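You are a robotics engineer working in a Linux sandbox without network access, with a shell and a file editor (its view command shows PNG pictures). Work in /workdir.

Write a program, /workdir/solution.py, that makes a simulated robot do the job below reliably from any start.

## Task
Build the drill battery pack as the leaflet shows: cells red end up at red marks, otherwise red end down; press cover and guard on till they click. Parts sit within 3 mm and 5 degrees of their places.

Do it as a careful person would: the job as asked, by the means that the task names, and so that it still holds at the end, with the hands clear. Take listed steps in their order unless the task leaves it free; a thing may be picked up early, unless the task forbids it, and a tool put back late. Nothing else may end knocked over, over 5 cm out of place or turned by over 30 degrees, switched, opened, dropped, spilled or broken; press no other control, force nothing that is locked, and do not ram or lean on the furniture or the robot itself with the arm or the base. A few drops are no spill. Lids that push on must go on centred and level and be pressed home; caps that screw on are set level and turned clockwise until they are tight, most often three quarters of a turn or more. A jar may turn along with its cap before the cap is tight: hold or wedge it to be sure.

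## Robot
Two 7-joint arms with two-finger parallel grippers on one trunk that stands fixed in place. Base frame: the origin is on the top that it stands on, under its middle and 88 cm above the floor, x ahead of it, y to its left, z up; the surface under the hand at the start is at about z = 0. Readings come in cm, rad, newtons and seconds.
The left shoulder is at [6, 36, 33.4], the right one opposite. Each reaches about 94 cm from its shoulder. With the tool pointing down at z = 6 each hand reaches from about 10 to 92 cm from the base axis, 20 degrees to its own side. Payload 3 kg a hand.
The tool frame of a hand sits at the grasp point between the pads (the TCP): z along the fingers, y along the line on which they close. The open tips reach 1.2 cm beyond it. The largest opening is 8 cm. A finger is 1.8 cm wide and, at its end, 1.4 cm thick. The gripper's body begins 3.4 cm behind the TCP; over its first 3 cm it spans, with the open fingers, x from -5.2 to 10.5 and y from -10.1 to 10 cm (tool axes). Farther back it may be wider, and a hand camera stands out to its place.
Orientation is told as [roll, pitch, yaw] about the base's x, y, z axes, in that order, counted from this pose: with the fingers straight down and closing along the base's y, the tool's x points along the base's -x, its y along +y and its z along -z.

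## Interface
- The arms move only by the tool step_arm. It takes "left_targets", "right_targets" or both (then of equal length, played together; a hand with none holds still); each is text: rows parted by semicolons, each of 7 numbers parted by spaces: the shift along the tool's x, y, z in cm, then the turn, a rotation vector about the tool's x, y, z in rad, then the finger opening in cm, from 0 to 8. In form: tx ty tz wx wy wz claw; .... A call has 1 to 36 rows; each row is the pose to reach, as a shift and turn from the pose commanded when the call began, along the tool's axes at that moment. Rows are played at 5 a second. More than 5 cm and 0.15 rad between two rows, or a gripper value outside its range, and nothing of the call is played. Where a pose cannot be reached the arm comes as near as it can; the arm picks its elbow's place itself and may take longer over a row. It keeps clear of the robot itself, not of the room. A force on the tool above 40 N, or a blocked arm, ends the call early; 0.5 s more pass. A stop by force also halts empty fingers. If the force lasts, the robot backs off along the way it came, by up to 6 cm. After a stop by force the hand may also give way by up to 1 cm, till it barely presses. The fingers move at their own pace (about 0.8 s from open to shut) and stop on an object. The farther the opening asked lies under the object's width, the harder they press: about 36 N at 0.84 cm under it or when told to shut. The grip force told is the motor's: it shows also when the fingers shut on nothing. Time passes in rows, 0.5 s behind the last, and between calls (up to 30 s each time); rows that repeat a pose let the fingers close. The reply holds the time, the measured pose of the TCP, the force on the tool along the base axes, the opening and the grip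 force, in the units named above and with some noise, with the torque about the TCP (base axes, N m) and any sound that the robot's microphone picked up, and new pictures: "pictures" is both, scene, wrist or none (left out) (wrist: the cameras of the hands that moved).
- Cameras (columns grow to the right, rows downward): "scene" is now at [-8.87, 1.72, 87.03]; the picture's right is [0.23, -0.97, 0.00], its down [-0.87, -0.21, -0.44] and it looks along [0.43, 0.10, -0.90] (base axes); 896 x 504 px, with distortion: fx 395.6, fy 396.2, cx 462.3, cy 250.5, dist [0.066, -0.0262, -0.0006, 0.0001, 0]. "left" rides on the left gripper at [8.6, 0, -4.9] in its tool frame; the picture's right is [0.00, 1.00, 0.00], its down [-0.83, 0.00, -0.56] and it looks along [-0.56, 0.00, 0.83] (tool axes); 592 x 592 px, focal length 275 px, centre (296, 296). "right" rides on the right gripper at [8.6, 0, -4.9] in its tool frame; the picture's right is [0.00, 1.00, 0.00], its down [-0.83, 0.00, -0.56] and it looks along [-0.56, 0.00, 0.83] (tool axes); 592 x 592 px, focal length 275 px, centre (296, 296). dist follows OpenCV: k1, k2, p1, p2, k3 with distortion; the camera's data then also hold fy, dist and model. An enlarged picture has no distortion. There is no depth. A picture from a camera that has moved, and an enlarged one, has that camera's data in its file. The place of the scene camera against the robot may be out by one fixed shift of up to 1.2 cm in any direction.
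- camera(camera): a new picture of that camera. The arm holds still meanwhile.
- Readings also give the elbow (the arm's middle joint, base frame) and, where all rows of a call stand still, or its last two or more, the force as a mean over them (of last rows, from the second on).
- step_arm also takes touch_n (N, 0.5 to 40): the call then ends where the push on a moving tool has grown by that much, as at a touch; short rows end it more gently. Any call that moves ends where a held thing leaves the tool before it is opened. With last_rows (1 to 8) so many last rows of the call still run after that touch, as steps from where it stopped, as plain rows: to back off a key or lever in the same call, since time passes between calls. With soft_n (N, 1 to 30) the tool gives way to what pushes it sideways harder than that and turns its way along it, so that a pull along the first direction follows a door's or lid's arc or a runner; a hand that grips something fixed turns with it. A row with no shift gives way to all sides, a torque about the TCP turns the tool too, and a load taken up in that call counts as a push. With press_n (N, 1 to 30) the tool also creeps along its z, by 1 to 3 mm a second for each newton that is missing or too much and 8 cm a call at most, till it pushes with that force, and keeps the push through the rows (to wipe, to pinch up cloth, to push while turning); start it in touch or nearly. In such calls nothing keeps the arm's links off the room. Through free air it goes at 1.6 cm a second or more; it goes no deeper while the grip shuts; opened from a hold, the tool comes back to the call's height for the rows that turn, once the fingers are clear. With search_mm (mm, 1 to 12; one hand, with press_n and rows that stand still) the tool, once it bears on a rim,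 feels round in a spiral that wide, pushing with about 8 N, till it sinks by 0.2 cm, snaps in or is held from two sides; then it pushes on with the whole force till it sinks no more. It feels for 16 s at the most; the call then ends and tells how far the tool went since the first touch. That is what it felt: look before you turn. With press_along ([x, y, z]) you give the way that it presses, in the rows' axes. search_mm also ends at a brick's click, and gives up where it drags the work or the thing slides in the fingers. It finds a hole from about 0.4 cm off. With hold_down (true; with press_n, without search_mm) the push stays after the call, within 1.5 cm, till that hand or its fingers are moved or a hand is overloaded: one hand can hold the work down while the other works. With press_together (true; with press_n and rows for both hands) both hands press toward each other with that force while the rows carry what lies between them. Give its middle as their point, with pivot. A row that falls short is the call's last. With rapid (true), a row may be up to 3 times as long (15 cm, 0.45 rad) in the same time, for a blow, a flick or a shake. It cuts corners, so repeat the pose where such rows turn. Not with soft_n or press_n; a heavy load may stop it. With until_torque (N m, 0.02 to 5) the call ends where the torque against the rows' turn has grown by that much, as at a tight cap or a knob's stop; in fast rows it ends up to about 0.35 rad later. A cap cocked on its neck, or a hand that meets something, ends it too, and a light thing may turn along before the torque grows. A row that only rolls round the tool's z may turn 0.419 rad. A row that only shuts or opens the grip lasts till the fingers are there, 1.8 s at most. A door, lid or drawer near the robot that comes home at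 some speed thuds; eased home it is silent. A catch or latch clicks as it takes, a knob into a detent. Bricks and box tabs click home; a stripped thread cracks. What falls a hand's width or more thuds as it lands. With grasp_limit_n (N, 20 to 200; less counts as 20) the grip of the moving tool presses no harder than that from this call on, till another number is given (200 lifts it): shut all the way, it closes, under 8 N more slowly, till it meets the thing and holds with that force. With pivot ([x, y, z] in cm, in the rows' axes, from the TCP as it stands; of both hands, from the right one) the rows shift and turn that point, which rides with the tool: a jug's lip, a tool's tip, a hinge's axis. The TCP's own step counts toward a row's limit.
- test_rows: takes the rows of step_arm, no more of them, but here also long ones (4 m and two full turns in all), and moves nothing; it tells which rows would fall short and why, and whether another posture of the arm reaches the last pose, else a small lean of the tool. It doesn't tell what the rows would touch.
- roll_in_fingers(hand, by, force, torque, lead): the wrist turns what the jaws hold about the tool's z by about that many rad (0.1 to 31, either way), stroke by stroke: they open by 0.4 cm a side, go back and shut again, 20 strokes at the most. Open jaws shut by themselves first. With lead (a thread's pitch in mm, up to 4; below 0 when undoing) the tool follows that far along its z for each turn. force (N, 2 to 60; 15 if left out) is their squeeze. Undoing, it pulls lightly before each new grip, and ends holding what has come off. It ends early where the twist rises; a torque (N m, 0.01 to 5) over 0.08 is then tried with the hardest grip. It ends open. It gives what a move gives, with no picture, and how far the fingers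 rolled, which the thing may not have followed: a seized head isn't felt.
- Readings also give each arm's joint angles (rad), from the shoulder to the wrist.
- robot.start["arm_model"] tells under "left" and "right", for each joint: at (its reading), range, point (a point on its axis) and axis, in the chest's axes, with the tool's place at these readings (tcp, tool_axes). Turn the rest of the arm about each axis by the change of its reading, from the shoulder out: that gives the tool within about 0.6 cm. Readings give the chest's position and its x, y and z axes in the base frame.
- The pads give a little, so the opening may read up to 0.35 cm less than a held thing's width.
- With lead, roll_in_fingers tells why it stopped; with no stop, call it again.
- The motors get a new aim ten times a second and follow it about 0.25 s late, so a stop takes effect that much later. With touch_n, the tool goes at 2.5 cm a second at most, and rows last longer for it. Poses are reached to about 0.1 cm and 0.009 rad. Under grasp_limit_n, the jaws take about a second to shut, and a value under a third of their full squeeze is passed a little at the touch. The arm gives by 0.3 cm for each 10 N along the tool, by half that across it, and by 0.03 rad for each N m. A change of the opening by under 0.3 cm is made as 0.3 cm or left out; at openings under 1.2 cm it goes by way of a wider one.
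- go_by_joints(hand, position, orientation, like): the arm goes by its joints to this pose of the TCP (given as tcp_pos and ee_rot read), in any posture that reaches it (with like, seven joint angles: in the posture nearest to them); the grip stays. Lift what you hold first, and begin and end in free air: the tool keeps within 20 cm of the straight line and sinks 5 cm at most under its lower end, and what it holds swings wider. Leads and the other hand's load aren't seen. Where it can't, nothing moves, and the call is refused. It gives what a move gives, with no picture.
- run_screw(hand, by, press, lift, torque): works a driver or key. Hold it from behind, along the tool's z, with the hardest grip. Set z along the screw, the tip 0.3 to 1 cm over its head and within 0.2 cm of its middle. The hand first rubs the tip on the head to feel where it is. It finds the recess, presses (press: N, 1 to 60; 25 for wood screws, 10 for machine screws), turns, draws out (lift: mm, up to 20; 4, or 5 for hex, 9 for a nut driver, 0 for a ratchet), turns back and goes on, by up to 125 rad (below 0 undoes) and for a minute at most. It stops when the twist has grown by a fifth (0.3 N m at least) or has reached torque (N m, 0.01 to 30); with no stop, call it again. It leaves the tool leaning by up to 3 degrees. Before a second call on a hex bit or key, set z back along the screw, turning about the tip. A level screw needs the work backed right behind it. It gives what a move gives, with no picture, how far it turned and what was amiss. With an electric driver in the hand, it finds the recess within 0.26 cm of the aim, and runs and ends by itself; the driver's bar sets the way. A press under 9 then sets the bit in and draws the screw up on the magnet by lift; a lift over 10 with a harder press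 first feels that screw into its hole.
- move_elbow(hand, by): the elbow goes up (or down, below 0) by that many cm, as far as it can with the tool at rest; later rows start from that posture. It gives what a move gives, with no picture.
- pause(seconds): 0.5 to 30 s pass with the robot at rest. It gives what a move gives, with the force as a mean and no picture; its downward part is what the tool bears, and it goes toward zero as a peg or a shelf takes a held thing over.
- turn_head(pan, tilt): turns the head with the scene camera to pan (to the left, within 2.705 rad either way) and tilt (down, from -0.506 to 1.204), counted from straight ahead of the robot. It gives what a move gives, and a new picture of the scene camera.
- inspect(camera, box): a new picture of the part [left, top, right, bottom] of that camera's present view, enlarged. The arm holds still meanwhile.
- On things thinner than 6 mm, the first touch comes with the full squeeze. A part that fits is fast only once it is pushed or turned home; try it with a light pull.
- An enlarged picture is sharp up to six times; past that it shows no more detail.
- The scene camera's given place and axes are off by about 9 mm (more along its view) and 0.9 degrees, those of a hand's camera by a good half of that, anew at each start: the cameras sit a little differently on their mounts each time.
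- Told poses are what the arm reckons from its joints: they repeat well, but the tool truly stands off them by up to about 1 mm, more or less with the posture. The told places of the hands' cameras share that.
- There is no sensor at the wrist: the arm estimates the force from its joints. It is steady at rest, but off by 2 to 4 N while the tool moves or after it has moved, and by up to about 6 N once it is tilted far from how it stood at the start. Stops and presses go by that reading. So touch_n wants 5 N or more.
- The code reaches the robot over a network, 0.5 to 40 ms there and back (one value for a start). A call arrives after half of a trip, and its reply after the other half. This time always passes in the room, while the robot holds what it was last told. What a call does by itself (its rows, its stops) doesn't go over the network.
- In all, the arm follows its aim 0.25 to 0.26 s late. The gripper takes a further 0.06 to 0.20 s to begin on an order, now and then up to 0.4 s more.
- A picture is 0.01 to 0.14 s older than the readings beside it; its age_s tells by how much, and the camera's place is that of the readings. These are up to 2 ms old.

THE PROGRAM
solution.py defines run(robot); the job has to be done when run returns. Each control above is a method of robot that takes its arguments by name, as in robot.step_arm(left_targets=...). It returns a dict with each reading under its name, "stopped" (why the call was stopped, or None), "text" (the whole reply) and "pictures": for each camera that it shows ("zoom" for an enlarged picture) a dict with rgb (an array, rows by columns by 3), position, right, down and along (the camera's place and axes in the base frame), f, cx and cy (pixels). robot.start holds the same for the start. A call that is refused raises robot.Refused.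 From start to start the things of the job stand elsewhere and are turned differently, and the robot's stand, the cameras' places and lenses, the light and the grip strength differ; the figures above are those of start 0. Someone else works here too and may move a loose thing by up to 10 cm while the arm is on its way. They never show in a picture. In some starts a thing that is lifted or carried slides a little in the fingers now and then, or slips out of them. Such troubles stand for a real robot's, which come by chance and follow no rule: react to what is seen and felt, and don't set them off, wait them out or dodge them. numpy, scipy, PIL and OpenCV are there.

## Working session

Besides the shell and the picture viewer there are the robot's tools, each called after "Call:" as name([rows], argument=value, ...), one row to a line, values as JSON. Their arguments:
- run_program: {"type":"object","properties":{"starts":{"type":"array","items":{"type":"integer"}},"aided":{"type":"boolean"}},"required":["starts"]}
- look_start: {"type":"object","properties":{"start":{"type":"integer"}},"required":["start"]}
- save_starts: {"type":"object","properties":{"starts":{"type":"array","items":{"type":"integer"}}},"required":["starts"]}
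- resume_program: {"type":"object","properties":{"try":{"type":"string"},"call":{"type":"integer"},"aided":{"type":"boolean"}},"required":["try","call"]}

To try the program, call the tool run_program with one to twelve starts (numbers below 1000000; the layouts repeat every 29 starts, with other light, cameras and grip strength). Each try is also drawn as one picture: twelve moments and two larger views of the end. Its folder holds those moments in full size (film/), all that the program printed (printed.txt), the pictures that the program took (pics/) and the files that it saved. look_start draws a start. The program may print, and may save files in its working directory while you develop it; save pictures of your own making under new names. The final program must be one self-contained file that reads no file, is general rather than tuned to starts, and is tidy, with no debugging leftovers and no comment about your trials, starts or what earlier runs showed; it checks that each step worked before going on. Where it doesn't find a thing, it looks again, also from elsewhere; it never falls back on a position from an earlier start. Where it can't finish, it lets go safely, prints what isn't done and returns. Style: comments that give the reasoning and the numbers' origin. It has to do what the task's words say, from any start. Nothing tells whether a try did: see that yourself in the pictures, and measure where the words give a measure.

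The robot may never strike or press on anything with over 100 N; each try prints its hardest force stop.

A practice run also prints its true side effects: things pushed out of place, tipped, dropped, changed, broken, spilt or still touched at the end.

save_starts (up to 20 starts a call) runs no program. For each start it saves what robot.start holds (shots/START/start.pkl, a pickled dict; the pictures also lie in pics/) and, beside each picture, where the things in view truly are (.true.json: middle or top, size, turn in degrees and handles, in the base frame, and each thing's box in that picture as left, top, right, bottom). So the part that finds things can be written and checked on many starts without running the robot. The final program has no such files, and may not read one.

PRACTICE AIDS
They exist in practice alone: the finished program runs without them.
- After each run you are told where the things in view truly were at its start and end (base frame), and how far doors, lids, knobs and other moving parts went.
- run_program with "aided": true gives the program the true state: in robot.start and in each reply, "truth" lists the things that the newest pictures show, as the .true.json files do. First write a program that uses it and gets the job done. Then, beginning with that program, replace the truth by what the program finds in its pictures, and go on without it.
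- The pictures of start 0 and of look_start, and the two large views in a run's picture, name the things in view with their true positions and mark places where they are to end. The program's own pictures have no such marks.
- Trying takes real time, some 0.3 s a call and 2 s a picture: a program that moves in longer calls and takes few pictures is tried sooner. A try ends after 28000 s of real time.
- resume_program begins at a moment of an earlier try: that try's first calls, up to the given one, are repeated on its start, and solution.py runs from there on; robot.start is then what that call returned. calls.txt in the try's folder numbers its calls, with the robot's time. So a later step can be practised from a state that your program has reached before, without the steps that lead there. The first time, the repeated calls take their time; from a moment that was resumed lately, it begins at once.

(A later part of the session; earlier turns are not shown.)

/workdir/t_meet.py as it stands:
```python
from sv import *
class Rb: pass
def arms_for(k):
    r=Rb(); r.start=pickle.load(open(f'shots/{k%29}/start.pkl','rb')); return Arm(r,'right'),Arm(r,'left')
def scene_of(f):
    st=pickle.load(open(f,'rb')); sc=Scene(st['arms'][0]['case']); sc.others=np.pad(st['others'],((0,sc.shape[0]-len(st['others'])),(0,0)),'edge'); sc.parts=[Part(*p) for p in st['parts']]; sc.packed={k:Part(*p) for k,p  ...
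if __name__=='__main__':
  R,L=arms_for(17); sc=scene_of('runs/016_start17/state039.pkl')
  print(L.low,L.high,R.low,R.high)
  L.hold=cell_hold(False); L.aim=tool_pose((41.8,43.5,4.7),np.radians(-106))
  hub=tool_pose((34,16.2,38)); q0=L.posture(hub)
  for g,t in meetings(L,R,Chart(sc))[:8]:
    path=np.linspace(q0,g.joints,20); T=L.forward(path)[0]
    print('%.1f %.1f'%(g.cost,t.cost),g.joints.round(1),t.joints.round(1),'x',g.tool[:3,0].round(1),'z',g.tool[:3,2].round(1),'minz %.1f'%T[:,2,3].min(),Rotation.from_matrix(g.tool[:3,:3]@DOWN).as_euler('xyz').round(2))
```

```bash
cd /workdir && sed -n 361,700p src/f_job.py
```

```text
            arm.set_grip(hold.opening)
            raise Lost(f'the {arm.side} hand did not get hold of the {part.kind}')
        arm.load, arm.hold, arm.first_hold = part, hold, hold

    def draw_out(self, arm):
        """Takes the load out sideways where it cannot go straight up."""
        raised = shift(z=BOARD_TOP + 0.3) @ arm.aim
        move = sidestep(raised, arm.hold, arm.load.kind, Chart(self.scene, [arm.load]))
        if move.any() and not self.glide(arm, raised, shift(*move) @ raised, pace=0.5, touch_n=TOUCH):
            raise Trouble(f'the {arm.load.kind} touched something on its way out')

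    def let_go(self, arm, retreat, gap):
        part, arm.load = arm.load, None
        part.frame = arm.tool @ arm.hold.frame
        arm.set_grip(max(arm.hold.width, arm.opening) + gap)
        if not arm.glide(retreat, pace=2):
            raise Lost(f'the {arm.side} hand did not get clear of the {part.kind}')

    def hand_over(self, giver):
        """Passes a part to the other hand, which takes it by its free end."""
        taker, part = self.other(giver), giver.load
        for give, take in meetings(giver, taker, Chart(self.scene, [part]))[:8]:
            try:
                self.bring(give)
                self.travel(taker, take.tool @ shift(z=-7), take.joints)
                break
            except Lost:
                raise
            except Trouble:
                continue
        else:
            raise Trouble('the hands cannot meet')
        taker.grip = take.hold.opening
        if not (self.glide(giver, give.tool) and taker.glide(take.tool @ shift(z=-5), hold=1)):
            raise Trouble('the hands did not meet')
        planned = give.tool @ giver.hold.frame
        if not self.find_held(taker, giver):
            taker.glide(take.tool @ shift(z=-7))
            raise Trouble(f'the {part.kind} cannot be made out in the {giver.side} hand')
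        tool = giver.tool @ giver.hold.frame @ inverse(planned) @ take.tool
        try:
            if not taker.glide(tool @ shift(z=-3), tool, pace=0.6, hold=1, touch_n=TOUCH):
                raise Trouble('the taking hand touched something')
            self.grasp(taker, part, take.hold)
        except Trouble:
            taker.glide(tool @ shift(z=-7))
            raise
        self.let_go(giver, giver.aim @ shift(z=-7), WIDE)
        self.park(giver)

    def stand_for(self, arm, goals):
        """The best stand for setting the load down at one of the goals."""
        # The last 0.3 cm are left to touch, so fingertips that come a little low are no obstacle.
        stand = best_stand(arm, arm.hold, shift(z=0.3) @ np.array(goals), arm.hold.width + NARROW / 2,
                           Chart(self.scene, [arm.load]), avoid=self.avoid)
        if not stand.arm:
            raise Trouble(f'the {arm.side} hand has no room to set the {arm.load.kind} down')
        return stand._replace(tool=shift(z=-0.3) @ stand.tool)

    def hover(self, arm, above):
        if not self.glide(arm, at_height(above, max(arm.aim[2, 3], above[2, 3])), above):
            raise Trouble(f'the {arm.side} hand did not get the {arm.load.kind} above its place')

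    def bring_above(self, arm, goals):
        """Carries the load over the best of the goals and returns the tool's pose for setting it exactly there."""
        kind, trim = arm.load.kind, arm.case @ inverse(self.scene.case)     # each arm has its own small errors of place
        stand = self.stand_for(arm, goals)
        self.bring(stand, HOVERS[kind])
        for _ in range(3):                              # a part that hangs loosely tips again when it is righted
            self.hover(arm, shift(z=HOVERS[kind]) @ trim @ stand.tool)
            if not self.find_held(arm, arm):
                raise Trouble(f'the {kind} cannot be made out in the {arm.side} hand')
            seat = stand.tool @ stand.hold.frame
            tool = seat @ inverse(arm.hold.frame)
            change = length(between(stand.tool, tool) * (1, 1, 1, 8, 8, 8))
            if change > 0.3:                            # more than the chart's margins cover
                stand = self.stand_for(arm, [seat])
            if change < 0.6:
                return trim @ tool
        raise Trouble(f'the {kind} does not stay put in the {arm.side} hand')

    def lower(self, arm, tool):
        """Lowers the load to a pose of the tool, or until it touches; returns how far above it stopped."""
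        self.glide(arm, at_height(tool, arm.aim[2, 3] - 0.5), shift(z=-0.15) @ tool, pace=0.45, touch_n=TOUCH)
        return arm.tool[2, 3] - tool[2, 3]

    def set_aside(self, arm, goals):
        """Sets the load down on bare wood, by touch."""
        part = arm.load
        try:
            stand = self.stand_for(arm, goals)
        except Trouble:                                 # it has slid into an awkward hold, and the wood will right it
            arm.hold = arm.first_hold
            stand = self.stand_for(arm, goals)
        self.avoid.append((arm.side, stand.tool))
        self.bring(stand, 5)
        self.hover(arm, shift(z=5) @ stand.tool)
        if self.lower(arm, stand.tool) > 2.5:           # more than any slide accounts for
            raise Lost(f'the {part.kind} met something before it was down')
        self.avoid.pop()
        self.let_go(arm, shift(z=5) @ arm.aim, WIDE)
        part.frame = stand.tool @ arm.hold.frame
        if part.kind == 'guard' and part.frame[2, 2] > 0:
            spot = part.frame[:2, 3]
            part.frame = shift(*spot, BOARD_TOP * self.scene.inside(BOARD, spot)) @ turn(z=heading(part.frame))

    def seats(self, step):
        """The poses of a part that finish a step."""
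        case = self.scene.case
        if step in self.red_up:
            column, row = step
            pocket = case @ shift(column * PITCH, row * ROW, SEATS['cell'])
            return spun(pocket @ turn(x=0 if self.red_up[step] else PI), 4)
        if step == 'guard':
            return spun(case @ shift(TOWER_X, 0, SEATS[step]), 2)
        return [case @ shift(z=SEATS[step])]

    def fit_in(self, arm, step):
        """Lowers the load into its seat by touch, feeling for the way in where it catches."""
        part, clicks = arm.load, arm.clicks
        for _ in range(3):
            tool = self.bring_above(arm, self.seats(step))
            if self.lower(arm, tool) > CAUGHT[part.kind]:
                arm.push(10, 3, search_mm=3)
                self.check_load(arm)
            if arm.tool[2, 3] - tool[2, 3] < CAUGHT[part.kind]:
                break
        else:
            raise Trouble(f'the {part.kind} does not go in')
        fast = step in ('cover', 'guard') and self.press_home(arm, clicks)
        self.let_go(arm, at_height(arm.aim, max(CLEAR, arm.aim[2, 3] + 6)), NARROW)
        if part.kind != 'cell' and not fast:            # the cells are looked at together
            self.confirm(arm, part)
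        self.scene.parts.remove(part)
        self.scene.packed[step] = Part(part.kind, self.seats(step)[0])
        if step in ('cover', 'guard') and not fast:
            self.unclicked.append(step)
            self.press_on_top(step)

    def press_home(self, arm, clicks):
        """Presses harder and harder until there is one more click than so many; returns whether there is."""
        for force in (20, 30, 30):
            if arm.clicks == clicks:
                arm.push(force, 8)
        if arm.clicks == clicks:                        # 30 N is the most to be asked for; each further mm adds 3 N
            arm.glide(shift(z=-0.25) @ arm.aim, pace=0.05, hold=3)
        arm.push(3, 8)                                  # else the hand would spring down when it lets go
        return arm.clicks > clicks

    def press_on_top(self, kind):
        """Presses a part home with shut fingertips, which cannot slide along it as a grip can."""
        x, top = (-1, COVER_TOP) if kind == 'cover' else (0, GUARD_TOP)     # beside the cover's chimney
        spot = self.scene.packed[kind].frame @ tool_pose((x, 0, top + TIP + 3))
        stand = bare_stand(self.arms, spun(spot, 4), 0, Chart(self.scene))
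        if not stand.arm:
            raise Trouble(f'no hand can press on the {kind}')
        arm, clicks = stand.arm, stand.arm.clicks
        self.bring(stand)
        arm.set_grip(0)
        on_top = arm.glide(stand.tool) and self.lower(arm, shift(z=-3) @ stand.tool) < 1.5
        fast = arm.clicks > clicks or on_top and self.press_home(arm, clicks)    # a light fit clicks at the touch
        arm.glide(shift(z=3) @ stand.tool)
        if not fast:
            raise Trouble(f'the {kind} does not click')
        self.unclicked.remove(kind)

    def confirm(self, arm, part):
        """Looks whether a part that has been let go sits at its place, rather than on a pin or a rim."""
        seat, view = arm.case @ inverse(self.scene.case) @ self.seats(part.kind)[0], arm.look()
        frame, share = seat, 0.0
        for rise, lean in ((0, 0), (1, 0), (0.5, 0.07), (0.5, -0.07), (2, 0)):
            if share < 0.7:
                fit = fit_part([view], part.kind, seat @ shift(z=rise) @ turn(y=lean), [0.3] * 3 + [0.05] * 3,
                               (0.6, 0.3, 0.15, 0.1))
                frame, share = max((frame, share), fit, key=lambda each: each[1])
        if share < 0.5 and shown([view], apply(seat, probes(part.kind, -0.3)), SHAPES[part.kind][0][5]) < 0.3:
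            raise Lost(f'the {part.kind} is not on the pack')
        if share > 0.6 and length(between(seat, frame) * (1, 1, 1, 5, 5, 5)) > CAUGHT[part.kind] + 0.15:
            part.frame = frame
            raise Trouble(f'the {part.kind} sits askew')

    # -- the steps

    def fetch(self, route):
        """Takes a route's part into the hand that is to set it down, and returns that arm."""
        _, part, pick, place = route
        self.avoid.append((pick.arm.side, pick.tool))
        self.grasp(pick.arm, part, self.reach(part, pick))
        self.draw_out(pick.arm)
        if place.arm is not pick.arm:
            self.hand_over(pick.arm)
        self.avoid.pop()
        return place.arm

    def plan(self, scene, parts, step, limit=WORST_COST):
        """The best route for a step, or None; and the free spots, if it first leads to one of those.

        Only the guard is easier to take for such a detour, as any grip will do for it then.
        """
        direct = best_route(self.arms, scene, parts, self.seats(step), self.avoid, limit)
        limit = (direct.cost if direct else limit) - DETOUR_COST
        if limit > 0 and (step == 'guard' or not direct):
            spots = free_spots(self.arms, scene, parts[0])
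            aside = best_route(self.arms, scene, parts, spots, self.avoid, limit, exact=False)
            if aside:
                return aside._replace(cost=aside.cost + DETOUR_COST), spots
        return direct, None

    def plan_shove(self, parts, step):
        """The shove that opens the best route for a step, or None."""
        best, limit = None, WORST_COST
        for part in parts:
            frame = part.frame
            for stand, move in shoves(self.arms, self.scene, part, self.avoid):
                part.frame = shift(*move) @ frame
                route, _ = self.plan(self.scene, [part], step, limit - stand.cost)
                part.frame = frame
                if route:
                    best, limit = (part, stand, move), stand.cost + route.cost
        return best

    def move_out(self, part, spots, limit=WORST_COST):
        """Takes a part to one of the spots, if that costs less than the limit."""
        route = best_route(self.arms, self.scene, [part], spots, self.avoid, limit, exact=False)
        if route:
            self.set_aside(self.fetch(route), spots)

    def free_tucked(self):
        """Moves out what lies under something, for the hand needs the room over the empty case to draw it back."""
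        chart = Chart(self.scene, self.scene.parts)
        for part in self.scene.parts:
            points = apply(part.frame, skin(part.kind, 0.8))
            if headroom(points, points[:, 2].max() + 2, chart) < 3 and not self.scene.inside(JIG, part.frame[:3, 3]):
                self.move_out(part, free_spots(self.arms, self.scene, part, anyhow=True))

    def free_guard(self):
        """Moves the guard to an open spot beforehand, if the covered pack would stand in the hand's way."""
        for guard in [part for part in self.scene.parts if part.kind == 'guard']:
            later = copy(self.scene)
            later.packed = {**later.packed, 'cover': Part('cover', self.seats('cover')[0])}
            spots = free_spots(self.arms, later, guard)
            later.parts = [guard]
            route, _ = self.plan(later, [guard], 'guard')
            self.move_out(guard, spots, (route.cost if route else WORST_COST) - DETOUR_COST - 1)    # it has to gain 1

    def do(self, step):
        """Puts one part into the pack. One that lies awkwardly is first shoved aside or set down better."""
        kind = 'cell' if step in self.red_up else step
        for _ in range(5):
            parts = [part for part in self.scene.parts if part.kind == kind]
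            if not parts:
                raise Lost(f'there is no {kind} to be seen')
            # What lies on the pack is in the way, so it comes first.
            parts = [part for part in parts if self.scene.inside(JIG, part.frame[:3, 3], -1)] or parts
            route, spots = self.plan(self.scene, parts, step)
            for part in parts:
                if not route:
                    self.look_down_on(part)
                    route, spots = self.plan(self.scene, [part], step)
            shove = not route and self.plan_shove(parts, step)      # the last resort, for the part may only turn
            if shove:
                self.shove(*shove)
            elif not route:
                raise Lost(f'no hand can take the {kind}')
            elif spots:
                self.set_aside(self.fetch(route), spots)
            else:
                return self.fit_in(self.fetch(route), step)
        raise Trouble(f'the {kind} cannot be brought to the pack')

    def steps_left(self):
        """The leaflet's steps that are not done: back row, front row, plate, cover, guard."""
        back = int(np.sign(self.scene.case[0, 1]))      # the row that is farther from the robot
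        steps = [(column, row) for row in (back, -back) for column in range(-2, 3)] + ['plate', 'cover', 'guard']
        return [step for step in steps if step not in self.scene.packed]

    def build(self):
        """Works through the steps. After a trouble, what is held is put down and what is lost is looked for."""
        failures, lost = 0, False
        for _ in range(60):                             # the 13 steps, with plenty of repeats
            try:
                if not self.scene:
                    self.survey(2 * failures)
                for arm in self.arms:
                    if arm.load:
                        self.set_aside(arm, free_spots(self.arms, self.scene, arm.load, anyhow=True))
                if lost:
                    self.look_again(failures)
                    lost = False
                if not self.scene.packed and failures < 4:
                    self.free_tucked()
                if self.steps_left()[0] == 'plate':
                    if self.check_cells() or self.steps_left()[0] != 'plate':
                        raise Lost('a cell is not in its pocket as marked')
                    if failures < 4:
                        self.free_guard()
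                self.do(self.steps_left()[0])
                failures = 0
            except Exception as trouble:                # a refused call, or a picture that upsets a fit, counts too
                failures, lost = failures + 1, bool(self.scene) and (lost or type(trouble) is not Trouble)
                print(f'Trouble: {trouble}.')
            if failures == 8 or self.scene and not self.steps_left():
                break

    def withdraw(self, arm):
        """Leaves the hand empty and clear. A part that is still held goes down on whatever is under it."""
        try:
            if arm.load:
                start = arm.aim
                self.lower(arm, at_height(start, TIP))
                self.let_go(arm, start, WIDE)
            self.park(arm)
        except (Trouble, self.robot.Refused) as trouble:
            print(f'Trouble: {trouble}.')

    def report(self):
        if not self.scene:
            return 'Not done: the whole pack.'
        left = self.steps_left()
        cells = sum(step in self.red_up for step in left)
        missing = ([f'{cells} of the cells'] * (cells > 0) + [f'the {step}' for step in left[cells:]]
                   + [f"the {kind}'s click" for kind in self.unclicked])
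        return f"Not done: {', '.join(missing)}." if missing else 'The pack is built.'


def run(robot):
    job = Job(robot)
    job.build()
    for arm in job.arms:
        job.withdraw(arm)
    print(job.report())
```

```bash
cd /workdir && cat tmp/mk.py t_dry.py t_why2.py; ls runs/039_start199 runs/043_start306 | head -80
```

```text
# mk.py statepkl viewspkl ncells out : state with parts found anew in the views; the first 10-ncells pockets filled
import sys; sys.path.insert(0,'/workdir')
from t_meet import *
st=pickle.load(open(sys.argv[1],'rb')); sc=scene_of(sys.argv[1]); n=int(sys.argv[3])
views=[]
for pic,tool,op,mount,bal in pickle.load(open(sys.argv[2],'rb')):
    cam=Camera(); cam.mount,cam.balance=mount,bal; views.append(View(pic,tool,op,cam))
steps=[(c,r) for r in (1,-1) for c in range(-2,3)][:10-n]
st['done']={(c,r):('cell',sc.case@shift(c*PITCH,r*ROW,0.15)) for c,r in steps}
sc.packed={k:Part(*p) for k,p in st['done'].items()}; sc.parts=[]
for kind,count in COUNTS.items(): sc.find(views,kind,n if kind=='cell' else 1)
st['parts']=[(p.kind,p.frame) for p in sc.parts]; print([(p.kind,p.frame[:3,3].round(1),p.frame[:3,2].round(2)) for p in sc.parts])
os.makedirs(os.path.dirname(sys.argv[4]),exist_ok=True); pickle.dump(st,open(sys.argv[4],'wb'))
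# kinematic dry run of the whole job on a stored state: finds travel troubles. t_dry.py [-v] statepkl|K ...
from t_meet import *
exec(open('/workdir/src/f_job.py').read())
V='-v' in sys.argv
LOGS=[]
def say(*a):
    LOGS.append(' '.join(map(str,a)))
    if V: print(*a,flush=True)
class Refused(Exception): pass
def fglide(s,*goals,pace=3.0,hold=0,**o):
    for row in s.rows(goals,max(pace,3)):
        q=s.postures(row)
        if not len(q): say('   glide short',s.side,row[:3,3].round(1)); s.reply={'stopped':None,'text':''}; return False
        s.joints=q[np.argmin(((q-s.joints)**2).sum(1)+0.02*s.strain(q))]; s.tool=s.aim=row
    s.opening=s.hold.width if s.load else s.grip
    s.reply={'stopped':None,'text':''}; return True
def fswing(s,goal,j):
    s.tool=s.aim=goal; s.joints=j; s.reply={'stopped':None,'text':''}; s.nsw=getattr(s,'nsw',0)+1
    if V: print('    swing',s.side[0],goal[:3,3].round(1),j.round(1))
    return True
Arm.glide,Arm.swing=fglide,fswing
Arm.can_glide=lambda s,*g: all(len(s.postures(x)) for x in g)
Arm.look=lambda s,*a: None
def fpush(s,*a,**k): s.clicks+=1
Arm.push=fpush
Scene.refit=lambda s,view,part:(part.frame,1.0)
Scene.carve=lambda s,v: None
Job.find_held=lambda s,a,b: True
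Job.confirm=lambda s,a,p: None
Job.check_cells=lambda s: (s.visit(s.right,TOP_VIEW,s.right.case[:2,3]) or say('  no top view'),[])[1]
Job.look_again=lambda s,f: None
def fgrasp(s,arm,part,hold): arm.load,arm.hold,arm.first_hold=part,hold,hold; arm.opening=hold.width
Job.grasp=fgrasp
_ti=Trouble.__init__
def _t(s,*a): say('  TROUBLE',*a,CUR.get('goal','')); Exception.__init__(s,*a)
Trouble.__init__=_t
CUR={}
_tv=Job.travel
def tv(s,arm,goal,joints=None):
    CUR['goal']='from %s to %s z%s x%s %s'%(arm.aim[:3,3].round(1),goal[:3,3].round(1),goal[:3,2].round(2),goal[:3,0].round(2),None if joints is None else joints.round(1)); CUR['a']=(s,arm,goal,joints)
    n=getattr(arm,'nsw',0); _tv(s,arm,goal,joints); CUR['hub']=CUR.get('hub',0)+(getattr(arm,'nsw',0)-n>1)
Job.travel=tv
_fe=Job.fetch
def fe(s,r):
    if V: print(' route %.1f'%r.cost,r.part.kind,r.part.frame[:3,3].round(1),r.pick.arm.side,r.place.arm.side)
    return _fe(s,r)
Job.fetch=fe
def job_of(f):
    sc=scene_of(f); k=int(f.split('start')[1].split('/')[0])
    r=Rb(); r.Refused=Refused; r.start=pickle.load(open(f'shots/{k%29}/start.pkl','rb')); job=Job(r); job.scene=sc
    job.red_up={(c,r):(c%2==0)==(r<0) for r in (1,-1) for c in range(-2,3)}
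    for a in job.arms:
        a.case=sc.case; a.tool=a.aim=tool_pose((28,1.55*a.pivots[0,1],48)); a.joints=a.posture(a.tool); a.parked=True
    return job,k
if __name__=='__main__':
    import builtins
    for f in [a for a in sys.argv[1:] if a!='-v']:
        if f.isdigit(): f=f'tmp/st/start{f}/state.pkl'
        job,k=job_of(f); LOGS.clear(); CUR.clear(); t0=time.time()
        P=builtins.print; builtins.print=lambda *a,**kw: None if str(a[0]).startswith('Trouble:') else P(*a,**kw)
        job.build(); builtins.print=P
        print(f,k%29,job.report(),'%.0fs'%(time.time()-t0),'hubs',CUR.get('hub'),flush=True)
        if not V and LOGS: print('\n'.join(LOGS[:8]),flush=True)
# t_why2.py K x y : best options for the part near x,y, with the room of each piece of the hand
from t_plan import *
N=np.cumsum([0]+[len(block((-1.9, 1.9), (-10.1, 10.1), (-3.4, -3.4), 0.8))])
def pieces():
    P=HAND_POINTS; cam=(P[:,0]>3.3)&(P[:,2]>-10); box=(P[:,0]<-1.95)&(abs(P[:,1])<1.7)&(P[:,2]>-8.1)&(P[:,0]!=-2.4)&(P[:,0]!=-3.2); fl=P[:,2]<-10.1
    return dict(cam=P[cam],box=P[box],flange=P[fl],body=P[~cam&~box&~fl])
def why(sc,part,arms,top=14):
    ch=Chart(sc); rows=[]; PC=pieces()
    for h in holds(part):
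        fr,ex=alike(part,h); tools=np.array(fr)@inverse(h.frame)
        f=ch.room(apply_all(tools,finger_points(h.opening)),0); R={n:ch.room(apply_all(tools,p)) for n,p in PC.items()}
        for k in range(len(tools)):
            r=[int(R[n][k]) for n in PC]
            rows.append((h.cost+ex[k]+min(FINGER_COSTS[f[k]],20)+min(HAND_COSTS[min(r)],20)+10*sum(x==0 for x in r),h,tools[k],f[k],r,ex[k]))
    rows.sort(key=lambda r:r[0]); n=0
    for c,h,t,f,r,ex in rows[:400]:
        out=[]
        for a in arms:
            j=a.posture(t); out.append('%s crowd %.1f strain %s link %s'%(a.side[0],a.crowding(t[None])[0],None if j is None else round(float(a.strain(j[None])[0]),1),None if j is None else ch.room(a.link_points(j[None]))[0]))
        if t[2,2]>0: continue
        print('%.1f hold %.1f+%.1f gap %.1f'%(c,h.cost,ex,h.gap),t[:3,3].round(1),'z',t[:3,2].round(2),'x',t[:3,0].round(1),'fing',f,dict(zip(PC,r)),' | '.join(out)); n+=1
        if n>=top: break
if __name__=='__main__':
    k=sys.argv[1]; sc=scene_of(f'tmp/st/start{k}/state.pkl' if k.isdigit() else k); x,y=map(float,sys.argv[2:4]); arms=arms_for(int(k if k.isdigit() else k.split('start')[1].split('/')[0]))
    part=min(sc.parts,key=lambda p:length(p.frame[:2,3]-(x,y)))
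    if len(sys.argv)>4: sc.parts=[part]
    why(sc,part,arms)
runs/039_start199:
calls.txt
film
film.png
log.txt
pics
printed.txt
solution.py
state040.pkl
views040.pkl
views227.pkl
views237.pkl
views253.pkl
views263.pkl
views279.pkl
views289.pkl
views303.pkl
views313.pkl
views327.pkl
views337.pkl
views351.pkl
views361.pkl

runs/043_start306:
calls.txt
film
film.png
log.txt
pics
printed.txt
solution.py
state040.pkl
state064.pkl
views040.pkl
views064.pkl
views117.pkl
views179.pkl
views244.pkl
views333.pkl
views377.pkl
views387.pkl
views435.pkl
views457.pkl
views467.pkl
views485.pkl
views495.pkl
views511.pkl
views521.pkl
views537.pkl
views547.pkl
views562.pkl
views572.pkl
views587.pkl
views597.pkl
```

```bash
cd /workdir && grep -v '^  #' runs/039_start199/log.txt | tail -40; echo ------; grep -v '^  #' runs/043_start306/log.txt | tail -50
```

```text
  held 1.00 (2) [-0.022  0.012  0.137] [ 0.     0.003 -0.   ]
  lowered 0.09 [ 0.08   0.007 -0.087 -0.002 -0.001 -0.002]
STEP (2, -1) after call 192 cpu 50
 route 7.7 cell [36.7 48.6  2.2] [0. 0. 1.] l c3.4 tilt0.65 yaw-90 gap 1.4 -> l c2.6 tilt0.65 yaw-90
  refit 0.69 [0.023 0.026 0.007] [-0.     0.001  0.01 ]
  held 0.84 (2) [ 0.129 -0.005 -0.045] [0.    0.001 0.   ]
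 TROUBLE the left hand has no room to set the cell down
 ASIDE
 TROUBLE the cell slipped out of the left hand
  cells [0.0, 0.94, 0.89, 0.0, 0.95, 0.0, 0.89, 0.0, 0.95, 0.0, 0.89, 0.0, 0.0, 0.94, 0.89, 0.0, 0.0, 0.94, 0.89, 0.0, 0.95, 0.0, 0.89, 0.0, 0.95, 0.0, 0.89, 0.0, 0.0, 0.94, 0.89, 0.0, 0.0, 0.0, 0.82, 0.0, 0.89, 0.0] 0
 found True [('co', 37.4, -9.2, 1.0), ('pl', 21.3, -11.5, 0.99), ('gu', 35.7, 8.8, 1.0), ('ce', 45.1, 17.7, 0.0)]
 found True [('co', 37.4, -9.2, 1.0), ('pl', 21.2, -11.5, 0.99), ('gu', 35.7, 8.8, 1.0), ('ce', 45.1, 17.7, 0.0)]
STEP (2, -1) after call 237 cpu 68
 TROUBLE no hand can take the cell
  cells [0.0, 0.94, 0.89, 0.0, 0.95, 0.0, 0.89, 0.0, 0.95, 0.0, 0.89, 0.0, 0.0, 0.94, 0.89, 0.0, 0.0, 0.94, 0.89, 0.0, 0.95, 0.0, 0.89, 0.0, 0.95, 0.0, 0.89, 0.0, 0.0, 0.94, 0.89, 0.0, 0.0, 0.0, 0.77, 0.0, 0.89, 0.0] 0
 found True [('co', 37.4, -9.2, 1.0), ('pl', 21.3, -11.5, 0.99), ('gu', 35.7, 8.8, 1.0), ('ce', 45.1, 17.7, -0.0)]
 found True [('co', 37.4, -9.2, 1.0), ('pl', 21.2, -11.5, 0.99), ('gu', 35.7, 8.8, 1.0), ('ce', 45.1, 17.7, 0.0)]
STEP (2, -1) after call 263 cpu 107
 TROUBLE no hand can take the cell
  cells [0.0, 0.94, 0.89, 0.0, 0.95, 0.0, 0.89, 0.0, 0.95, 0.0, 0.89, 0.0, 0.0, 0.94, 0.89, 0.0, 0.0, 0.94, 0.89, 0.0, 0.95, 0.0, 0.89, 0.0, 0.95, 0.0, 0.89, 0.0, 0.0, 0.94, 0.89, 0.0, 0.0, 0.0, 0.85, 0.0, 0.89, 0.0] 0
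 found True [('co', 37.4, -9.2, 1.0), ('pl', 21.3, -11.4, 0.99), ('gu', 35.7, 8.8, 1.0), ('ce', 45.1, 17.7, 0.0)]
 found True [('co', 37.4, -9.2, 1.0), ('pl', 21.2, -11.4, 0.99), ('gu', 35.7, 8.8, 1.0), ('ce', 45.1, 17.7, 0.0)]
STEP (2, -1) after call 289 cpu 145
 TROUBLE no hand can take the cell
  cells [0.0, 0.94, 0.89, 0.0, 0.95, 0.0, 0.89, 0.0, 0.93, 0.0, 0.89, 0.0, 0.0, 0.94, 0.89, 0.0, 0.0, 0.94, 0.89, 0.0, 0.95, 0.0, 0.89, 0.0, 0.95, 0.0, 0.89, 0.0, 0.0, 0.94, 0.89, 0.0, 0.0, 0.0, 0.77, 0.0, 0.89, 0.0] 0
 found True [('co', 37.4, -9.2, 1.0), ('pl', 21.3, -11.4, 0.99), ('gu', 35.7, 8.8, 1.0), ('ce', 45.1, 17.7, -0.0)]
 found True [('co', 37.4, -9.2, 1.0), ('pl', 21.2, -11.4, 0.99), ('gu', 35.7, 8.8, 1.0), ('ce', 45.1, 17.7, 0.0)]
STEP (2, -1) after call 313 cpu 183
 TROUBLE no hand can take the cell
  cells [0.0, 0.94, 0.89, 0.0, 0.95, 0.0, 0.89, 0.0, 0.95, 0.0, 0.89, 0.0, 0.0, 0.94, 0.89, 0.0, 0.0, 0.94, 0.89, 0.0, 0.95, 0.0, 0.89, 0.0, 0.95, 0.0, 0.89, 0.0, 0.0, 0.94, 0.89, 0.0, 0.0, 0.03, 0.85, 0.0, 0.89, 0.0] 0
 found True [('co', 37.4, -9.2, 1.0), ('pl', 21.3, -11.4, 0.99), ('gu', 35.7, 8.8, 1.0), ('ce', 45.1, 17.7, -0.0)]
 found True [('co', 37.4, -9.2, 1.0), ('pl', 21.2, -11.4, 0.99), ('gu', 35.7, 8.8, 1.0), ('ce', 45.1, 17.7, 0.0)]
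STEP (2, -1) after call 337 cpu 214
 TROUBLE no hand can take the cell
  cells [0.0, 0.94, 0.89, 0.0, 0.94, 0.0, 0.89, 0.0, 0.95, 0.0, 0.89, 0.0, 0.0, 0.94, 0.89, 0.0, 0.0, 0.94, 0.89, 0.0, 0.95, 0.0, 0.89, 0.0, 0.95, 0.0, 0.89, 0.0, 0.0, 0.94, 0.89, 0.0, 0.0, 0.0, 0.76, 0.0, 0.89, 0.0] 0
 found True [('co', 37.4, -9.2, 1.0), ('pl', 21.3, -11.4, 0.99), ('gu', 35.7, 8.8, 1.0), ('ce', 45.1, 17.7, 0.0)]
 found True [('co', 37.4, -9.2, 1.0), ('pl', 21.2, -11.4, 0.99), ('gu', 35.7, 8.8, 1.0), ('ce', 45.1, 17.7, 0.0)]
STEP (2, -1) after call 361 cpu 256
 TROUBLE no hand can take the cell
END cpu 275
------
  refit 0.87 [-0.011 -0.039  0.017] [ 0.     0.003 -0.   ]
 route 8.3 cell [38.8  4.8  2. ] [-0.99  0.12  0.  ] l c1.6 tilt0.08 yaw-7 gap 1.4 -> r c1.6 tilt0.00 yaw90
  refit 0.30 [ 0.349 -0.256  0.002] [-0.     0.155  0.   ]
 TROUBLE the cell is not where it was
  cells [0.0, 0.94, 0.89, 0.0, 0.95, 0.0, 0.89, 0.0, 0.69, 0.0, 0.89, 0.0, 0.0, 0.94, 0.89, 0.0, 0.0, 0.94, 0.89, 0.0, 0.92, 0.0, 0.89, 0.0, 0.0, 0.0, 0.0, 0.94, 0.89, 0.0, 0.0, 0.0, 0.95, 0.0, 0.89, 0.0] 0
 found False [('co', 37.4, -9.1, 1.0), ('pl', 22.5, -16.0, 1.0), ('gu', 23.2, 0.4, 1.0), ('ce', 39.4, 4.0, 0.0)]
 found True [('co', 37.4, -9.1, 1.0), ('pl', 22.5, -16.0, 1.0), ('gu', 23.2, 0.4, 1.0), ('ce', 52.1, 50.6, 0.0), ('ce', 39.4, 4.0, 0.0)]
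STEP (1, -1) after call 387 cpu 416
 route 16.1 cell [39.4  4.   2. ] [-0.88 -0.47  0.  ] r c2.5 tilt0.08 yaw28 gap 0.6 -> l c5.2 tilt0.00 yaw-90
  refit 0.98 [ 0.007 -0.058  0.007] [ 0.     0.009 -0.   ]
  held 0.91 (2) [ 0.047  0.029 -0.061] [ 0.    -0.012 -0.002]
  held 0.97 (2) [0.019 0.048 0.025] [-0.006  0.001  0.   ]
  lowered 0.01 [-0.059 -0.02  -0.011 -0.006 -0.     0.001]
STEP (2, -1) after call 414 cpu 425
 TROUBLE no hand can take the cell
  cells [0.0, 0.94, 0.89, 0.0, 0.95, 0.0, 0.89, 0.0, 0.7, 0.0, 0.89, 0.0, 0.0, 0.94, 0.89, 0.0, 0.0, 0.94, 0.89, 0.0, 0.93, 0.0, 0.89, 0.0, 0.95, 0.0, 0.89, 0.0, 0.0, 0.94, 0.89, 0.0, 0.0, 0.0, 0.95, 0.0, 0.89, 0.0] 0
 found True [('co', 37.4, -9.1, 1.0), ('pl', 22.5, -16.0, 1.0), ('gu', 23.2, 0.4, 1.0), ('ce', 52.1, 50.7, 0.0)]
STEP (2, -1) after call 435 cpu 484
 TROUBLE no hand can take the cell
  cells [0.0, 0.94, 0.89, 0.0, 0.95, 0.0, 0.89, 0.0, 0.72, 0.0, 0.89, 0.0, 0.0, 0.94, 0.89, 0.0, 0.0, 0.94, 0.89, 0.0, 0.92, 0.0, 0.89, 0.0, 0.95, 0.0, 0.89, 0.0, 0.0, 0.94, 0.89, 0.0, 0.0, 0.0, 0.95, 0.0, 0.89, 0.0] 0
 found True [('co', 37.4, -9.1, 1.0), ('pl', 22.5, -16.0, 1.0), ('gu', 23.2, 0.4, 1.0), ('ce', 52.1, 50.7, 0.0)]
 found True [('co', 37.4, -9.1, 1.0), ('pl', 22.5, -16.0, 1.0), ('gu', 23.2, 0.4, 1.0), ('ce', 52.1, 50.7, 0.0)]
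STEP (2, -1) after call 467 cpu 560
 TROUBLE no hand can take the cell
  cells [0.0, 0.94, 0.89, 0.0, 0.95, 0.0, 0.89, 0.0, 0.75, 0.0, 0.89, 0.0, 0.0, 0.94, 0.89, 0.0, 0.0, 0.94, 0.89, 0.0, 0.94, 0.0, 0.89, 0.0, 0.95, 0.0, 0.89, 0.0, 0.0, 0.94, 0.89, 0.0, 0.0, 0.0, 0.95, 0.0, 0.89, 0.0] 0
 found True [('co', 37.4, -9.1, 1.0), ('pl', 22.5, -16.0, 1.0), ('gu', 23.2, 0.4, 1.0), ('ce', 52.1, 50.7, 0.0)]
 found True [('co', 37.4, -9.1, 1.0), ('pl', 22.5, -16.0, 1.0), ('gu', 23.2, 0.4, 1.0), ('ce', 52.1, 50.6, -0.0)]
STEP (2, -1) after call 495 cpu 622
 TROUBLE no hand can take the cell
  cells [0.0, 0.94, 0.89, 0.0, 0.95, 0.0, 0.89, 0.0, 0.68, 0.0, 0.89, 0.0, 0.0, 0.94, 0.89, 0.0, 0.0, 0.94, 0.89, 0.0, 0.9, 0.0, 0.89, 0.0, 0.94, 0.0, 0.89, 0.0, 0.0, 0.94, 0.89, 0.0, 0.0, 0.0, 0.95, 0.0, 0.89, 0.0] 0
 found True [('co', 37.4, -9.1, 1.0), ('pl', 22.5, -16.0, 1.0), ('gu', 23.2, 0.4, 1.0), ('ce', 52.1, 50.7, -0.0)]
 found True [('co', 37.4, -9.1, 1.0), ('pl', 22.5, -16.0, 1.0), ('gu', 23.2, 0.4, 1.0), ('ce', 52.1, 50.7, -0.0)]
STEP (2, -1) after call 521 cpu 705
 TROUBLE no hand can take the cell
  cells [0.0, 0.94, 0.89, 0.0, 0.95, 0.0, 0.89, 0.0, 0.68, 0.0, 0.89, 0.0, 0.0, 0.94, 0.89, 0.0, 0.0, 0.94, 0.89, 0.0, 0.9, 0.0, 0.89, 0.0, 0.95, 0.0, 0.89, 0.0, 0.0, 0.94, 0.89, 0.0, 0.0, 0.0, 0.95, 0.0, 0.89, 0.0] 0
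 found True [('co', 37.4, -9.1, 1.0), ('pl', 22.5, -16.1, 1.0), ('gu', 23.2, 0.4, 1.0), ('ce', 52.1, 50.7, 0.0)]
 found True [('co', 37.4, -9.1, 1.0), ('pl', 22.5, -16.0, 1.0), ('gu', 23.2, 0.4, 1.0), ('ce', 52.1, 50.7, 0.0)]
STEP (2, -1) after call 547 cpu 786
 TROUBLE the left hand did not get where it was sent
  cells [0.0, 0.94, 0.89, 0.0, 0.95, 0.0, 0.89, 0.0, 0.73, 0.0, 0.89, 0.0, 0.0, 0.94, 0.89, 0.0, 0.0, 0.94, 0.89, 0.0, 0.94, 0.0, 0.89, 0.0, 0.95, 0.0, 0.89, 0.0, 0.0, 0.94, 0.89, 0.0, 0.0, 0.0, 0.95, 0.0, 0.89, 0.0] 0
 found True [('co', 37.4, -9.1, 1.0), ('pl', 22.5, -16.0, 1.0), ('gu', 23.2, 0.4, 1.0), ('ce', 52.1, 50.7, 0.0)]
 found True [('co', 37.4, -9.1, 1.0), ('pl', 22.5, -16.0, 1.0), ('gu', 23.2, 0.4, 1.0), ('ce', 52.1, 50.7, 0.0)]
STEP (2, -1) after call 572 cpu 825
 TROUBLE the left hand did not get where it was sent
  cells [0.0, 0.94, 0.89, 0.0, 0.95, 0.0, 0.89, 0.0, 0.72, 0.0, 0.89, 0.0, 0.0, 0.94, 0.89, 0.0, 0.0, 0.94, 0.89, 0.0, 0.92, 0.0, 0.89, 0.0, 0.95, 0.0, 0.89, 0.0, 0.0, 0.94, 0.89, 0.0, 0.0, 0.0, 0.95, 0.0, 0.89, 0.0] 0
 found True [('co', 37.4, -9.1, 1.0), ('pl', 22.5, -16.0, 1.0), ('gu', 23.2, 0.4, 1.0), ('ce', 52.1, 50.7, 0.0)]
 found True [('co', 37.4, -9.1, 1.0), ('pl', 22.5, -16.0, 1.0), ('gu', 23.2, 0.4, 1.0), ('ce', 52.1, 50.7, 0.0)]
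STEP (2, -1) after call 597 cpu 863
 TROUBLE the left hand did not get where it was sent
END cpu 880
```

```bash
cd /workdir && cat t_meet.py | head -40; cat t_plan.py | head -40; cat src/dev_hooks.py | sed -n 1,95p | grep -n "pickle" 
```

```text
from sv import *
class Rb: pass
def arms_for(k):
    r=Rb(); r.start=pickle.load(open(f'shots/{k%29}/start.pkl','rb')); return Arm(r,'right'),Arm(r,'left')
def scene_of(f):
    st=pickle.load(open(f,'rb')); sc=Scene(st['arms'][0]['case']); sc.others=np.pad(st['others'],((0,sc.shape[0]-len(st['others'])),(0,0)),'edge'); sc.parts=[Part(*p) for p in st['parts']]; sc.packed={k:Part(*p) for k,p in st['done'].items()}; return sc
if __name__=='__main__':
  R,L=arms_for(17); sc=scene_of('runs/016_start17/state039.pkl')
  print(L.low,L.high,R.low,R.high)
  L.hold=cell_hold(False); L.aim=tool_pose((41.8,43.5,4.7),np.radians(-106))
  hub=tool_pose((34,16.2,38)); q0=L.posture(hub)
  for g,t in meetings(L,R,Chart(sc))[:8]:
    path=np.linspace(q0,g.joints,20); T=L.forward(path)[0]
    print('%.1f %.1f'%(g.cost,t.cost),g.joints.round(1),t.joints.round(1),'x',g.tool[:3,0].round(1),'z',g.tool[:3,2].round(1),'minz %.1f'%T[:,2,3].min(),Rotation.from_matrix(g.tool[:3,:3]@DOWN).as_euler('xyz').round(2))
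# offline planning of the whole job from a state pkl (uses Job.do with stubs)
from t_meet import *
exec(open('/workdir/src/f_job.py').read())
def desc(s):
    z=s.tool[:3,2]; return '%s c%.1f tilt%.2f yaw%.0f%s'%(s.arm.side[0].upper(),s.cost,np.arccos(np.clip(-z[2],-1,1)),np.degrees(np.arctan2(-s.tool[1,0],-s.tool[0,0])),'' if s.hold.gap==WIDE else ' gap%.1f'%s.hold.gap)
def plan_all(k,sc,thr=4):
    r=Rb(); r.start=pickle.load(open(f'shots/{k%29}/start.pkl','rb')); job=Job(r); job.scene=sc; arms=job.arms
    job.red_up={(c,r):(c%2==0)==(r<0) for r in (1,-1) for c in range(-2,3)}; t0=time.time(); txt=[]; T=[t0]; cur={}
    def dt(): T.append(time.time()); return T[-1]-T[-2]
    def fetch(route):
        cost,part,pick,place=route; extra=''; d=dt()
        if pick.arm is not place.arm:
            pick.arm.hold=pick.hold; pick.arm.load=part; m=meetings(pick.arm,place.arm,Chart(sc)); extra=' meet %d %.1f'%(len(m),m[0][0].cost+m[0][1].cost if m else -1)
        mv=sidestep(shift(z=1.2)@pick.tool,pick.hold,part.kind,Chart(sc,[part]))
        if mv.any(): extra+=' SIDE %s'%mv.round(1)
        if mv.any() or cost-2.5*(pick.arm is not place.arm)>thr or 'meet 0' in extra: txt.append('   %.1f %s (%.0f,%.0f%s) %s -> %s%s [%.0fs]'%(cost,part.kind,*part.frame[:2,3],'' if part.upright else ' lying',desc(pick),desc(place),extra,d))
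        part.frame=place.tool@place.hold.frame; place.arm.aim=place.tool; cur['p']=part; dt(); return place.arm
    def fit_in(arm,step): sc.parts.remove(cur['p']); sc.packed[step]=cur['p']
    def aside(arm,spots): 
        p=cur['p']; txt.append('     aside at %s z %s'%(p.frame[:3,3].round(1),p.frame[:3,2].round(2)))
        if p.kind=='guard' and p.frame[2,2]>0: p.frame=shift(*p.frame[:2,3],.9*sc.inside(BOARD,p.frame[:2,3]))@turn(z=heading(p.frame))
    def shove(part,stand,way): txt.append('   SHOVE %s %s by %s %s tcp %s [%.0fs]'%(part.kind,part.frame[:3,3].round(1),way.round(2),desc(stand),(stand.tool[:3,3].round(1),stand.tool[:3,1].round(2)),dt())); part.frame=shift(*way)@part.frame
    job.fetch,job.fit_in,job.set_aside,job.shove=fetch,fit_in,aside,shove
    for step in job.steps_left():
        if not sc.packed: job.free_tucked(); txt.append('   -- %.0fs'%dt())
        if step=='plate': job.free_guard(); txt.append('   -- %.0fs'%dt())
        try: job.do(step)
        except Trouble as e: txt.append('   FAIL %s %s'%(step,e))
    print(k%29,'%.0fs'%(time.time()-t0)); print('\n'.join(txt),flush=True)
if __name__=='__main__':
    for f in sys.argv[1:]:
        if f.isdigit(): f=f'tmp/st/start{f}/state.pkl'
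        sc=scene_of(f); k=int(f.split('start')[1].split('/')[0])
        plan_all(k,sc)
4:import pickle, time, traceback
46:    pickle.dump(st, open('state%03d.pkl' % job.robot.n, 'wb'))
53:wrap(Job, 'find_parts', lambda s, views, known: pickle.dump([pk(v) for v in views], open('views%03d.pkl' % s.robot.n, 'wb')), lambda s, r, views, known: log(' found', r, [(p.kind[:2], *p.frame[:2, 3].round(1).tolist(), round(float(p.frame[2, 2]), 2)) for p in s.scene.parts]))
63:    if holder.load.kind != 'cell' or LAST['share'] < .75: pickle.dump((pk(LAST['view']), holder.load.kind, holder.tool@holder.hold.frame), open('held%03d.pkl' % s.robot.n, 'wb'))
90:    full = pickle.load(open('/workdir/shots/%d/start.pkl' % (start % 29), 'rb'))
94:    job = Job(Spy(robot)); restore(job, pickle.load(open('/workdir/runs/' + state, 'rb')))
```

```bash
cd /workdir && sed -n 150,330p src/c_scene.py
```

```text
        turns = (Rotation.from_rotvec(np.outer(random.uniform(-PI, PI, count), (0, 0, 1)))
                 * Rotation.from_rotvec(np.resize(rest or RESTS[kind], (count, 3))))
        places = place + random.normal(size=(count, 3)) * 0.3 * size
        frames = np.tile(np.eye(4), (count, 1, 1))
        # Standing or leaning, a cell may be down in a pocket.
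        grounds = [BOARD] + [CASE] * bool(rest) + [TRAY] * bool(rest and (kind != 'cell' or any(rest)))
        for noise in (0.6, 0.45, 0.3, 0.2, 0.15, 0.1):
            jolts = random.normal(size=(2, count, 3)) * noise
            turns = Rotation.from_rotvec(jolts[0] / size * (not rest, not rest, 1)) * turns
            frames[:, :3, :3], frames[:, :3, 3] = turns.as_matrix(), places + jolts[1]
            bodies = apply_all(frames, body)
            under = np.max([ground[2] * self.inside(ground, bodies, -0.3) for ground in grounds], 0)
            gaps = (bodies[..., 2] - under).min(1)
            frames[:, 2, 3] -= gaps if rest else np.minimum(gaps, 0)
            scores = contrast(masks, apply_all(frames, body), noise + 0.1)
            scores[np.linalg.norm(frames[:, :2, 3] - place[:2], axis=1) > 0.6 * size + 1] = 0   # that is a neighbour
            best = np.resize(np.argsort(-scores)[:count // 15], count)
            turns, places = turns[best], frames[best, :3, 3]
        return frames[best[0]] @ inverse(middle(kind))

    def settle(self, masks, kind, place):
        """Fits a part near a place. Returns the pose and the share of its outline that was found.

        A guess may be turned by a half or a quarter. Resting flat is preferred to leaning.
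        """
        masks = {view: mask for view, mask in masks.items() if view.shows(view.project(place))}
        views, best = list(masks), (None, -1)
        for rest in RESTS[kind] + [None]:
            if best[1] > (0.7 if rest else 0.78):
                continue
            needed = best[1] + 0.1 * (not rest)
            guess = right_way(views, kind, self.guess_pose(masks, kind, place, rest))
            for start in [guess] if kind == 'cell' else [guess, guess @ turn(z=PI / 2 if kind == 'guard' else PI)]:
                frame, share = fit_part(views, kind, start, RESTING if rest else [0.8] * 3 + [0.3] * 3,
                                        (0.7, 0.5, 0.35, 0.2, 0.12), floor=self.floor(Part(kind, start)))
                if share > max(needed, best[1]):
                    best = frame, share
        # Some corner of a larger thing may well match the outline in two views, but not in more.
        return right_way(views, kind, best[0]) if kind == 'guard' else best[0], best[1] - 0.2 * (len(views) < 3)

    def refit(self, view, part):
        """Fits a known part to one close view; what rests flat keeps its height."""
        flat = abs(part.frame[2, :3]).max() > 0.9998 or part.kind == 'cell' and abs(part.frame[2, 2]) < 0.02
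        spread = RESTING if flat else [0.4, 0.4, 0.12, 0.04, 0.04, 0.1]
        best = part.frame, 0.0
        for x, y in ((0, 0), (0.8, 0), (-0.8, 0), (0, 0.8), (0, -0.8)):     # a fit only draws in from 0.6
            if best[1] < 0.7:
                fit = fit_part([view], part.kind, shift(x, y) @ part.frame, spread, (0.6, 0.3, 0.15, 0.1),
                               floor=self.floor(part))
                best = max(best, fit, key=lambda each: each[1])
        return best

    def find(self, views, kind, count):
        """Adds up to count parts of this kind that the views show, the surest first."""
        if count <= 0:
            return
        _, size, _, _, _, colour = SHAPES[kind][0]
        marks = apply(self.case, block((-7, 7), (-1.1, 1.1), (0, 0), 20))       # their red and white are no cell's
        masks = {view: np.where(view.region(marks), view.layer('green'), view.layer(colour)) if kind == 'cell'
                 else view.layer(colour) for view in views}
        places, lumps = find_lumps(masks, size)

        def explain(frame):
            body, local = skin(kind, 0.8), apply(inverse(frame), places)
            lumps[((local > body.min(0) - 0.6) & (local < body.max(0) + 0.6)).all(-1)] = 0

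        known, fits = [part.frame for part in [*self.parts, *self.packed.values()] if part.kind == kind], []
        for frame in known:
            explain(frame)
        for _ in range(count + 12):
            if not lumps.any() or sum(share > 0.7 for _, share in fits) == count:
                break
            place = places[lumps.argmax()]
            lumps[np.linalg.norm((places - place) * (1, 1, 0.5), axis=-1) < size[1] + 0.3] = 0
            if kind == 'cell' and shown(views, place + probes(kind, 0) - (0, 0, 1.5), 'green') < 0.02:
                continue
            frame, share = self.settle(masks, kind, place)
            if kind == 'cell' and not (redness(views, frame) > 0.3 if frame[2, 2] > -0.7 else
                                       shown(views, apply(frame, ring(0.4, -CELL_HALF)), 'grey') > 0.4):
                continue                                # it shows neither its red end nor the contact on the other
            # By chance 0.3 of an outline lies on edges. Of a true one 0.8 does, or less where something hides it.
            new = all(length(frame[:3, 3] - other[:3, 3]) > 1.9 for other in known)
            if new and share > (0.45 if kind == 'cell' else 0.6):
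                fits.append((frame, share))
                known.append(frame)
                explain(frame)
        self.parts += [Part(kind, frame) for frame, _ in sorted(fits, key=lambda fit: -fit[1])[:count]]

    def carve(self, views):
        """Marks as free all the air that a camera has looked through, onto bare wood or a known part."""
        board = apply(at_height(self.case, BOARD_TOP), block(*BOARD[:2], (0, 0), 1))
        around = apply(at_height(self.case, 0), block(*np.add(BOARD[:2], (-6, 6)), (0, 0), 1))
        if self.hues is None:                           # most of the board, and of the strip round it, is bare
            self.hues = [np.median(np.concatenate([view.read(view.hue(), spots) for view in views]), axis=0)
                         for spots in (around[~self.inside(BOARD, around, 1)], board[~self.inside(TRAY, board)])]
        for view in views:
            clear = bare_wood(view, view.region(board) > 0, *self.hues)
            for part in self.parts:
                for prism in SHAPES[part.kind]:
                    clear |= (view.region(hull_points(prism, part.frame)) > 0) & (view.layer(prism[5]) > 0.3)
            # The majority decides: specks and seams are no things, and blurred edges are no wood.
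            clear = cv2.medianBlur(np.uint8(clear), 5) * np.uint8(view.open_part())
            for z, free in zip(self.LEVELS, self.free):
                free |= view.to_grid(clear, CORNER, self.GRAIN, self.shape, z) > 0
        tops = np.r_[0, self.LEVELS[:0:-1]]             # by the highest level that is filled, counted from above
        heights = np.where(self.free.all(0), 0, tops[np.argmin(self.free[::-1], axis=0)])
        # What fills the top level counts as shoulder high. If it is 6 broad and at the back, it is a tall
        # machine, and stays one when later views pare it down.
        broad = cv2.morphologyEx(np.uint8(~self.free[-1]), cv2.MORPH_OPEN, np.ones((41, 41)))
        self.tall = self.tall | (broad * self.places[..., 0] > FAR_SIDE - 3)
        heights = np.where(self.free[-1], heights, np.where(self.tall, 99, 33))
        # Needles are no things either. The rest grows by a grain, as blur lets each view carve a little too much.
        self.others = cv2.dilate(cv2.erode(np.float32(heights), np.ones((5, 5))), np.ones((7, 7)))


@lru_cache(maxsize=None)
def skin(kind, gap):
    """Points all over a part's faces, about gap apart."""
    rings = []
    for x, half, radius, low, high, _ in SHAPES[kind]:
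        walls = [(0, z) for z in np.linspace(low, high, int((high - low) / gap) + 2)]
        for inset, z in walls + list(product(np.arange(0, min(half), gap), (low, high))):
            rings.append(rounded_box((x, 0), np.subtract(half, inset), max(radius - inset, 0), z, '', gap)[0])
    return np.concatenate(rings)


def finger_points(opening):
    """Points on the pads and on the links that slant outward behind them, in the tool frame."""
    slant = block((-1, 1), (1.4, 1.4), (-3.4, -0.5), 0.7)
    slant[:, 1] -= 0.55 * (slant[:, 2] + 0.5)
    one = np.r_[block((-0.9, 0.9), (0, 1.4), (-0.9, TIP), 0.7), slant] + (0, opening / 2, 0)
    return np.r_[one, one * (1, -1, 1)]


# The rest of the hand, measured in the other hand's pictures and by touch: the body's underside
# and walls, the box on its back, the camera on its bracket, and the flange.
HAND_POINTS = np.concatenate(
    [block((-1.9, 1.9), (-10.1, 10.1), (-3.4, -3.4), 0.8)]
    + [block((x, x), (-10.1, 10.1), (z, z), 1.0)
       for half, z in ((2.4, -5), (3.2, -8), (3.2, -10)) for x in (-half, half)]
    + [block((-5.2, -2), (-1.6, 1.6), (-4.4, -4.4), 0.8), block((-5.2, -5.2), (-1.6, 1.6), (-8, -4.4), 0.8),
       apply(pose(CAMERA_PLACE, CAMERA_AXES), block((-1.05, 1.05), (-1.05, 1.05), (-2.9, -0.7), 0.8)),
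       block((3, 8), (0, 0), (-6, -6))]
    + [rounded_box((0, 0), (r, r), r, z, '', 1.5)[0] for r, z in ((4.5, -10.3), (8, -12.5), (8, -15))])


class Chart:
    """The heights of everything on the bench, widened by a few margins.

    Nothing counts as open underneath, so a pose that is clear can be reached straight from above.
    """

    MARGINS = (0.15, 0.3, 0.6, 1.2, 2.1)

    def __init__(self, scene, lifted=()):
        self.grain, heights = scene.GRAIN, scene.others.copy()
        for fitting in (BOARD, TRAY, JIG):
            heights = np.maximum(heights, np.float32(fitting[2] * scene.inside(fitting, scene.places)))
        self.shape = heights.shape
        lying = [part for part in scene.parts if part not in lifted]
        for part in [Part('case', scene.case), *scene.packed.values(), *lying]:
            points = apply(part.frame, skin(part.kind, 0.1))
            np.maximum.at(heights.reshape(-1), self.index(points), np.float32(points[:, 2]))
        self.layers = []
        for more in np.diff(self.MARGINS, prepend=0):
            size = 2 * int(round(more / self.grain)) + 1
            heights = cv2.dilate(heights, cv2.getStructuringElement(cv2.MORPH_ELLIPSE, (size, size)))
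            self.layers.append(heights.reshape(-1))

    def index(self, points):
        cells = np.int32((points[..., :2] - CORNER) / self.grain + 0.5)
        rows, columns = self.shape
        return np.clip(cells[..., 0], 0, rows - 1) * columns + np.clip(cells[..., 1], 0, columns - 1)

    def room(self, points, headroom=0.8):
        """How many of the margins each set of points keeps: sideways, and times headroom upward."""
        index = self.index(points)
        return sum((points[..., 2] - layer[index]).min(-1) > 0.1 + headroom * margin
                   for layer, margin in zip(self.layers, self.MARGINS))
```

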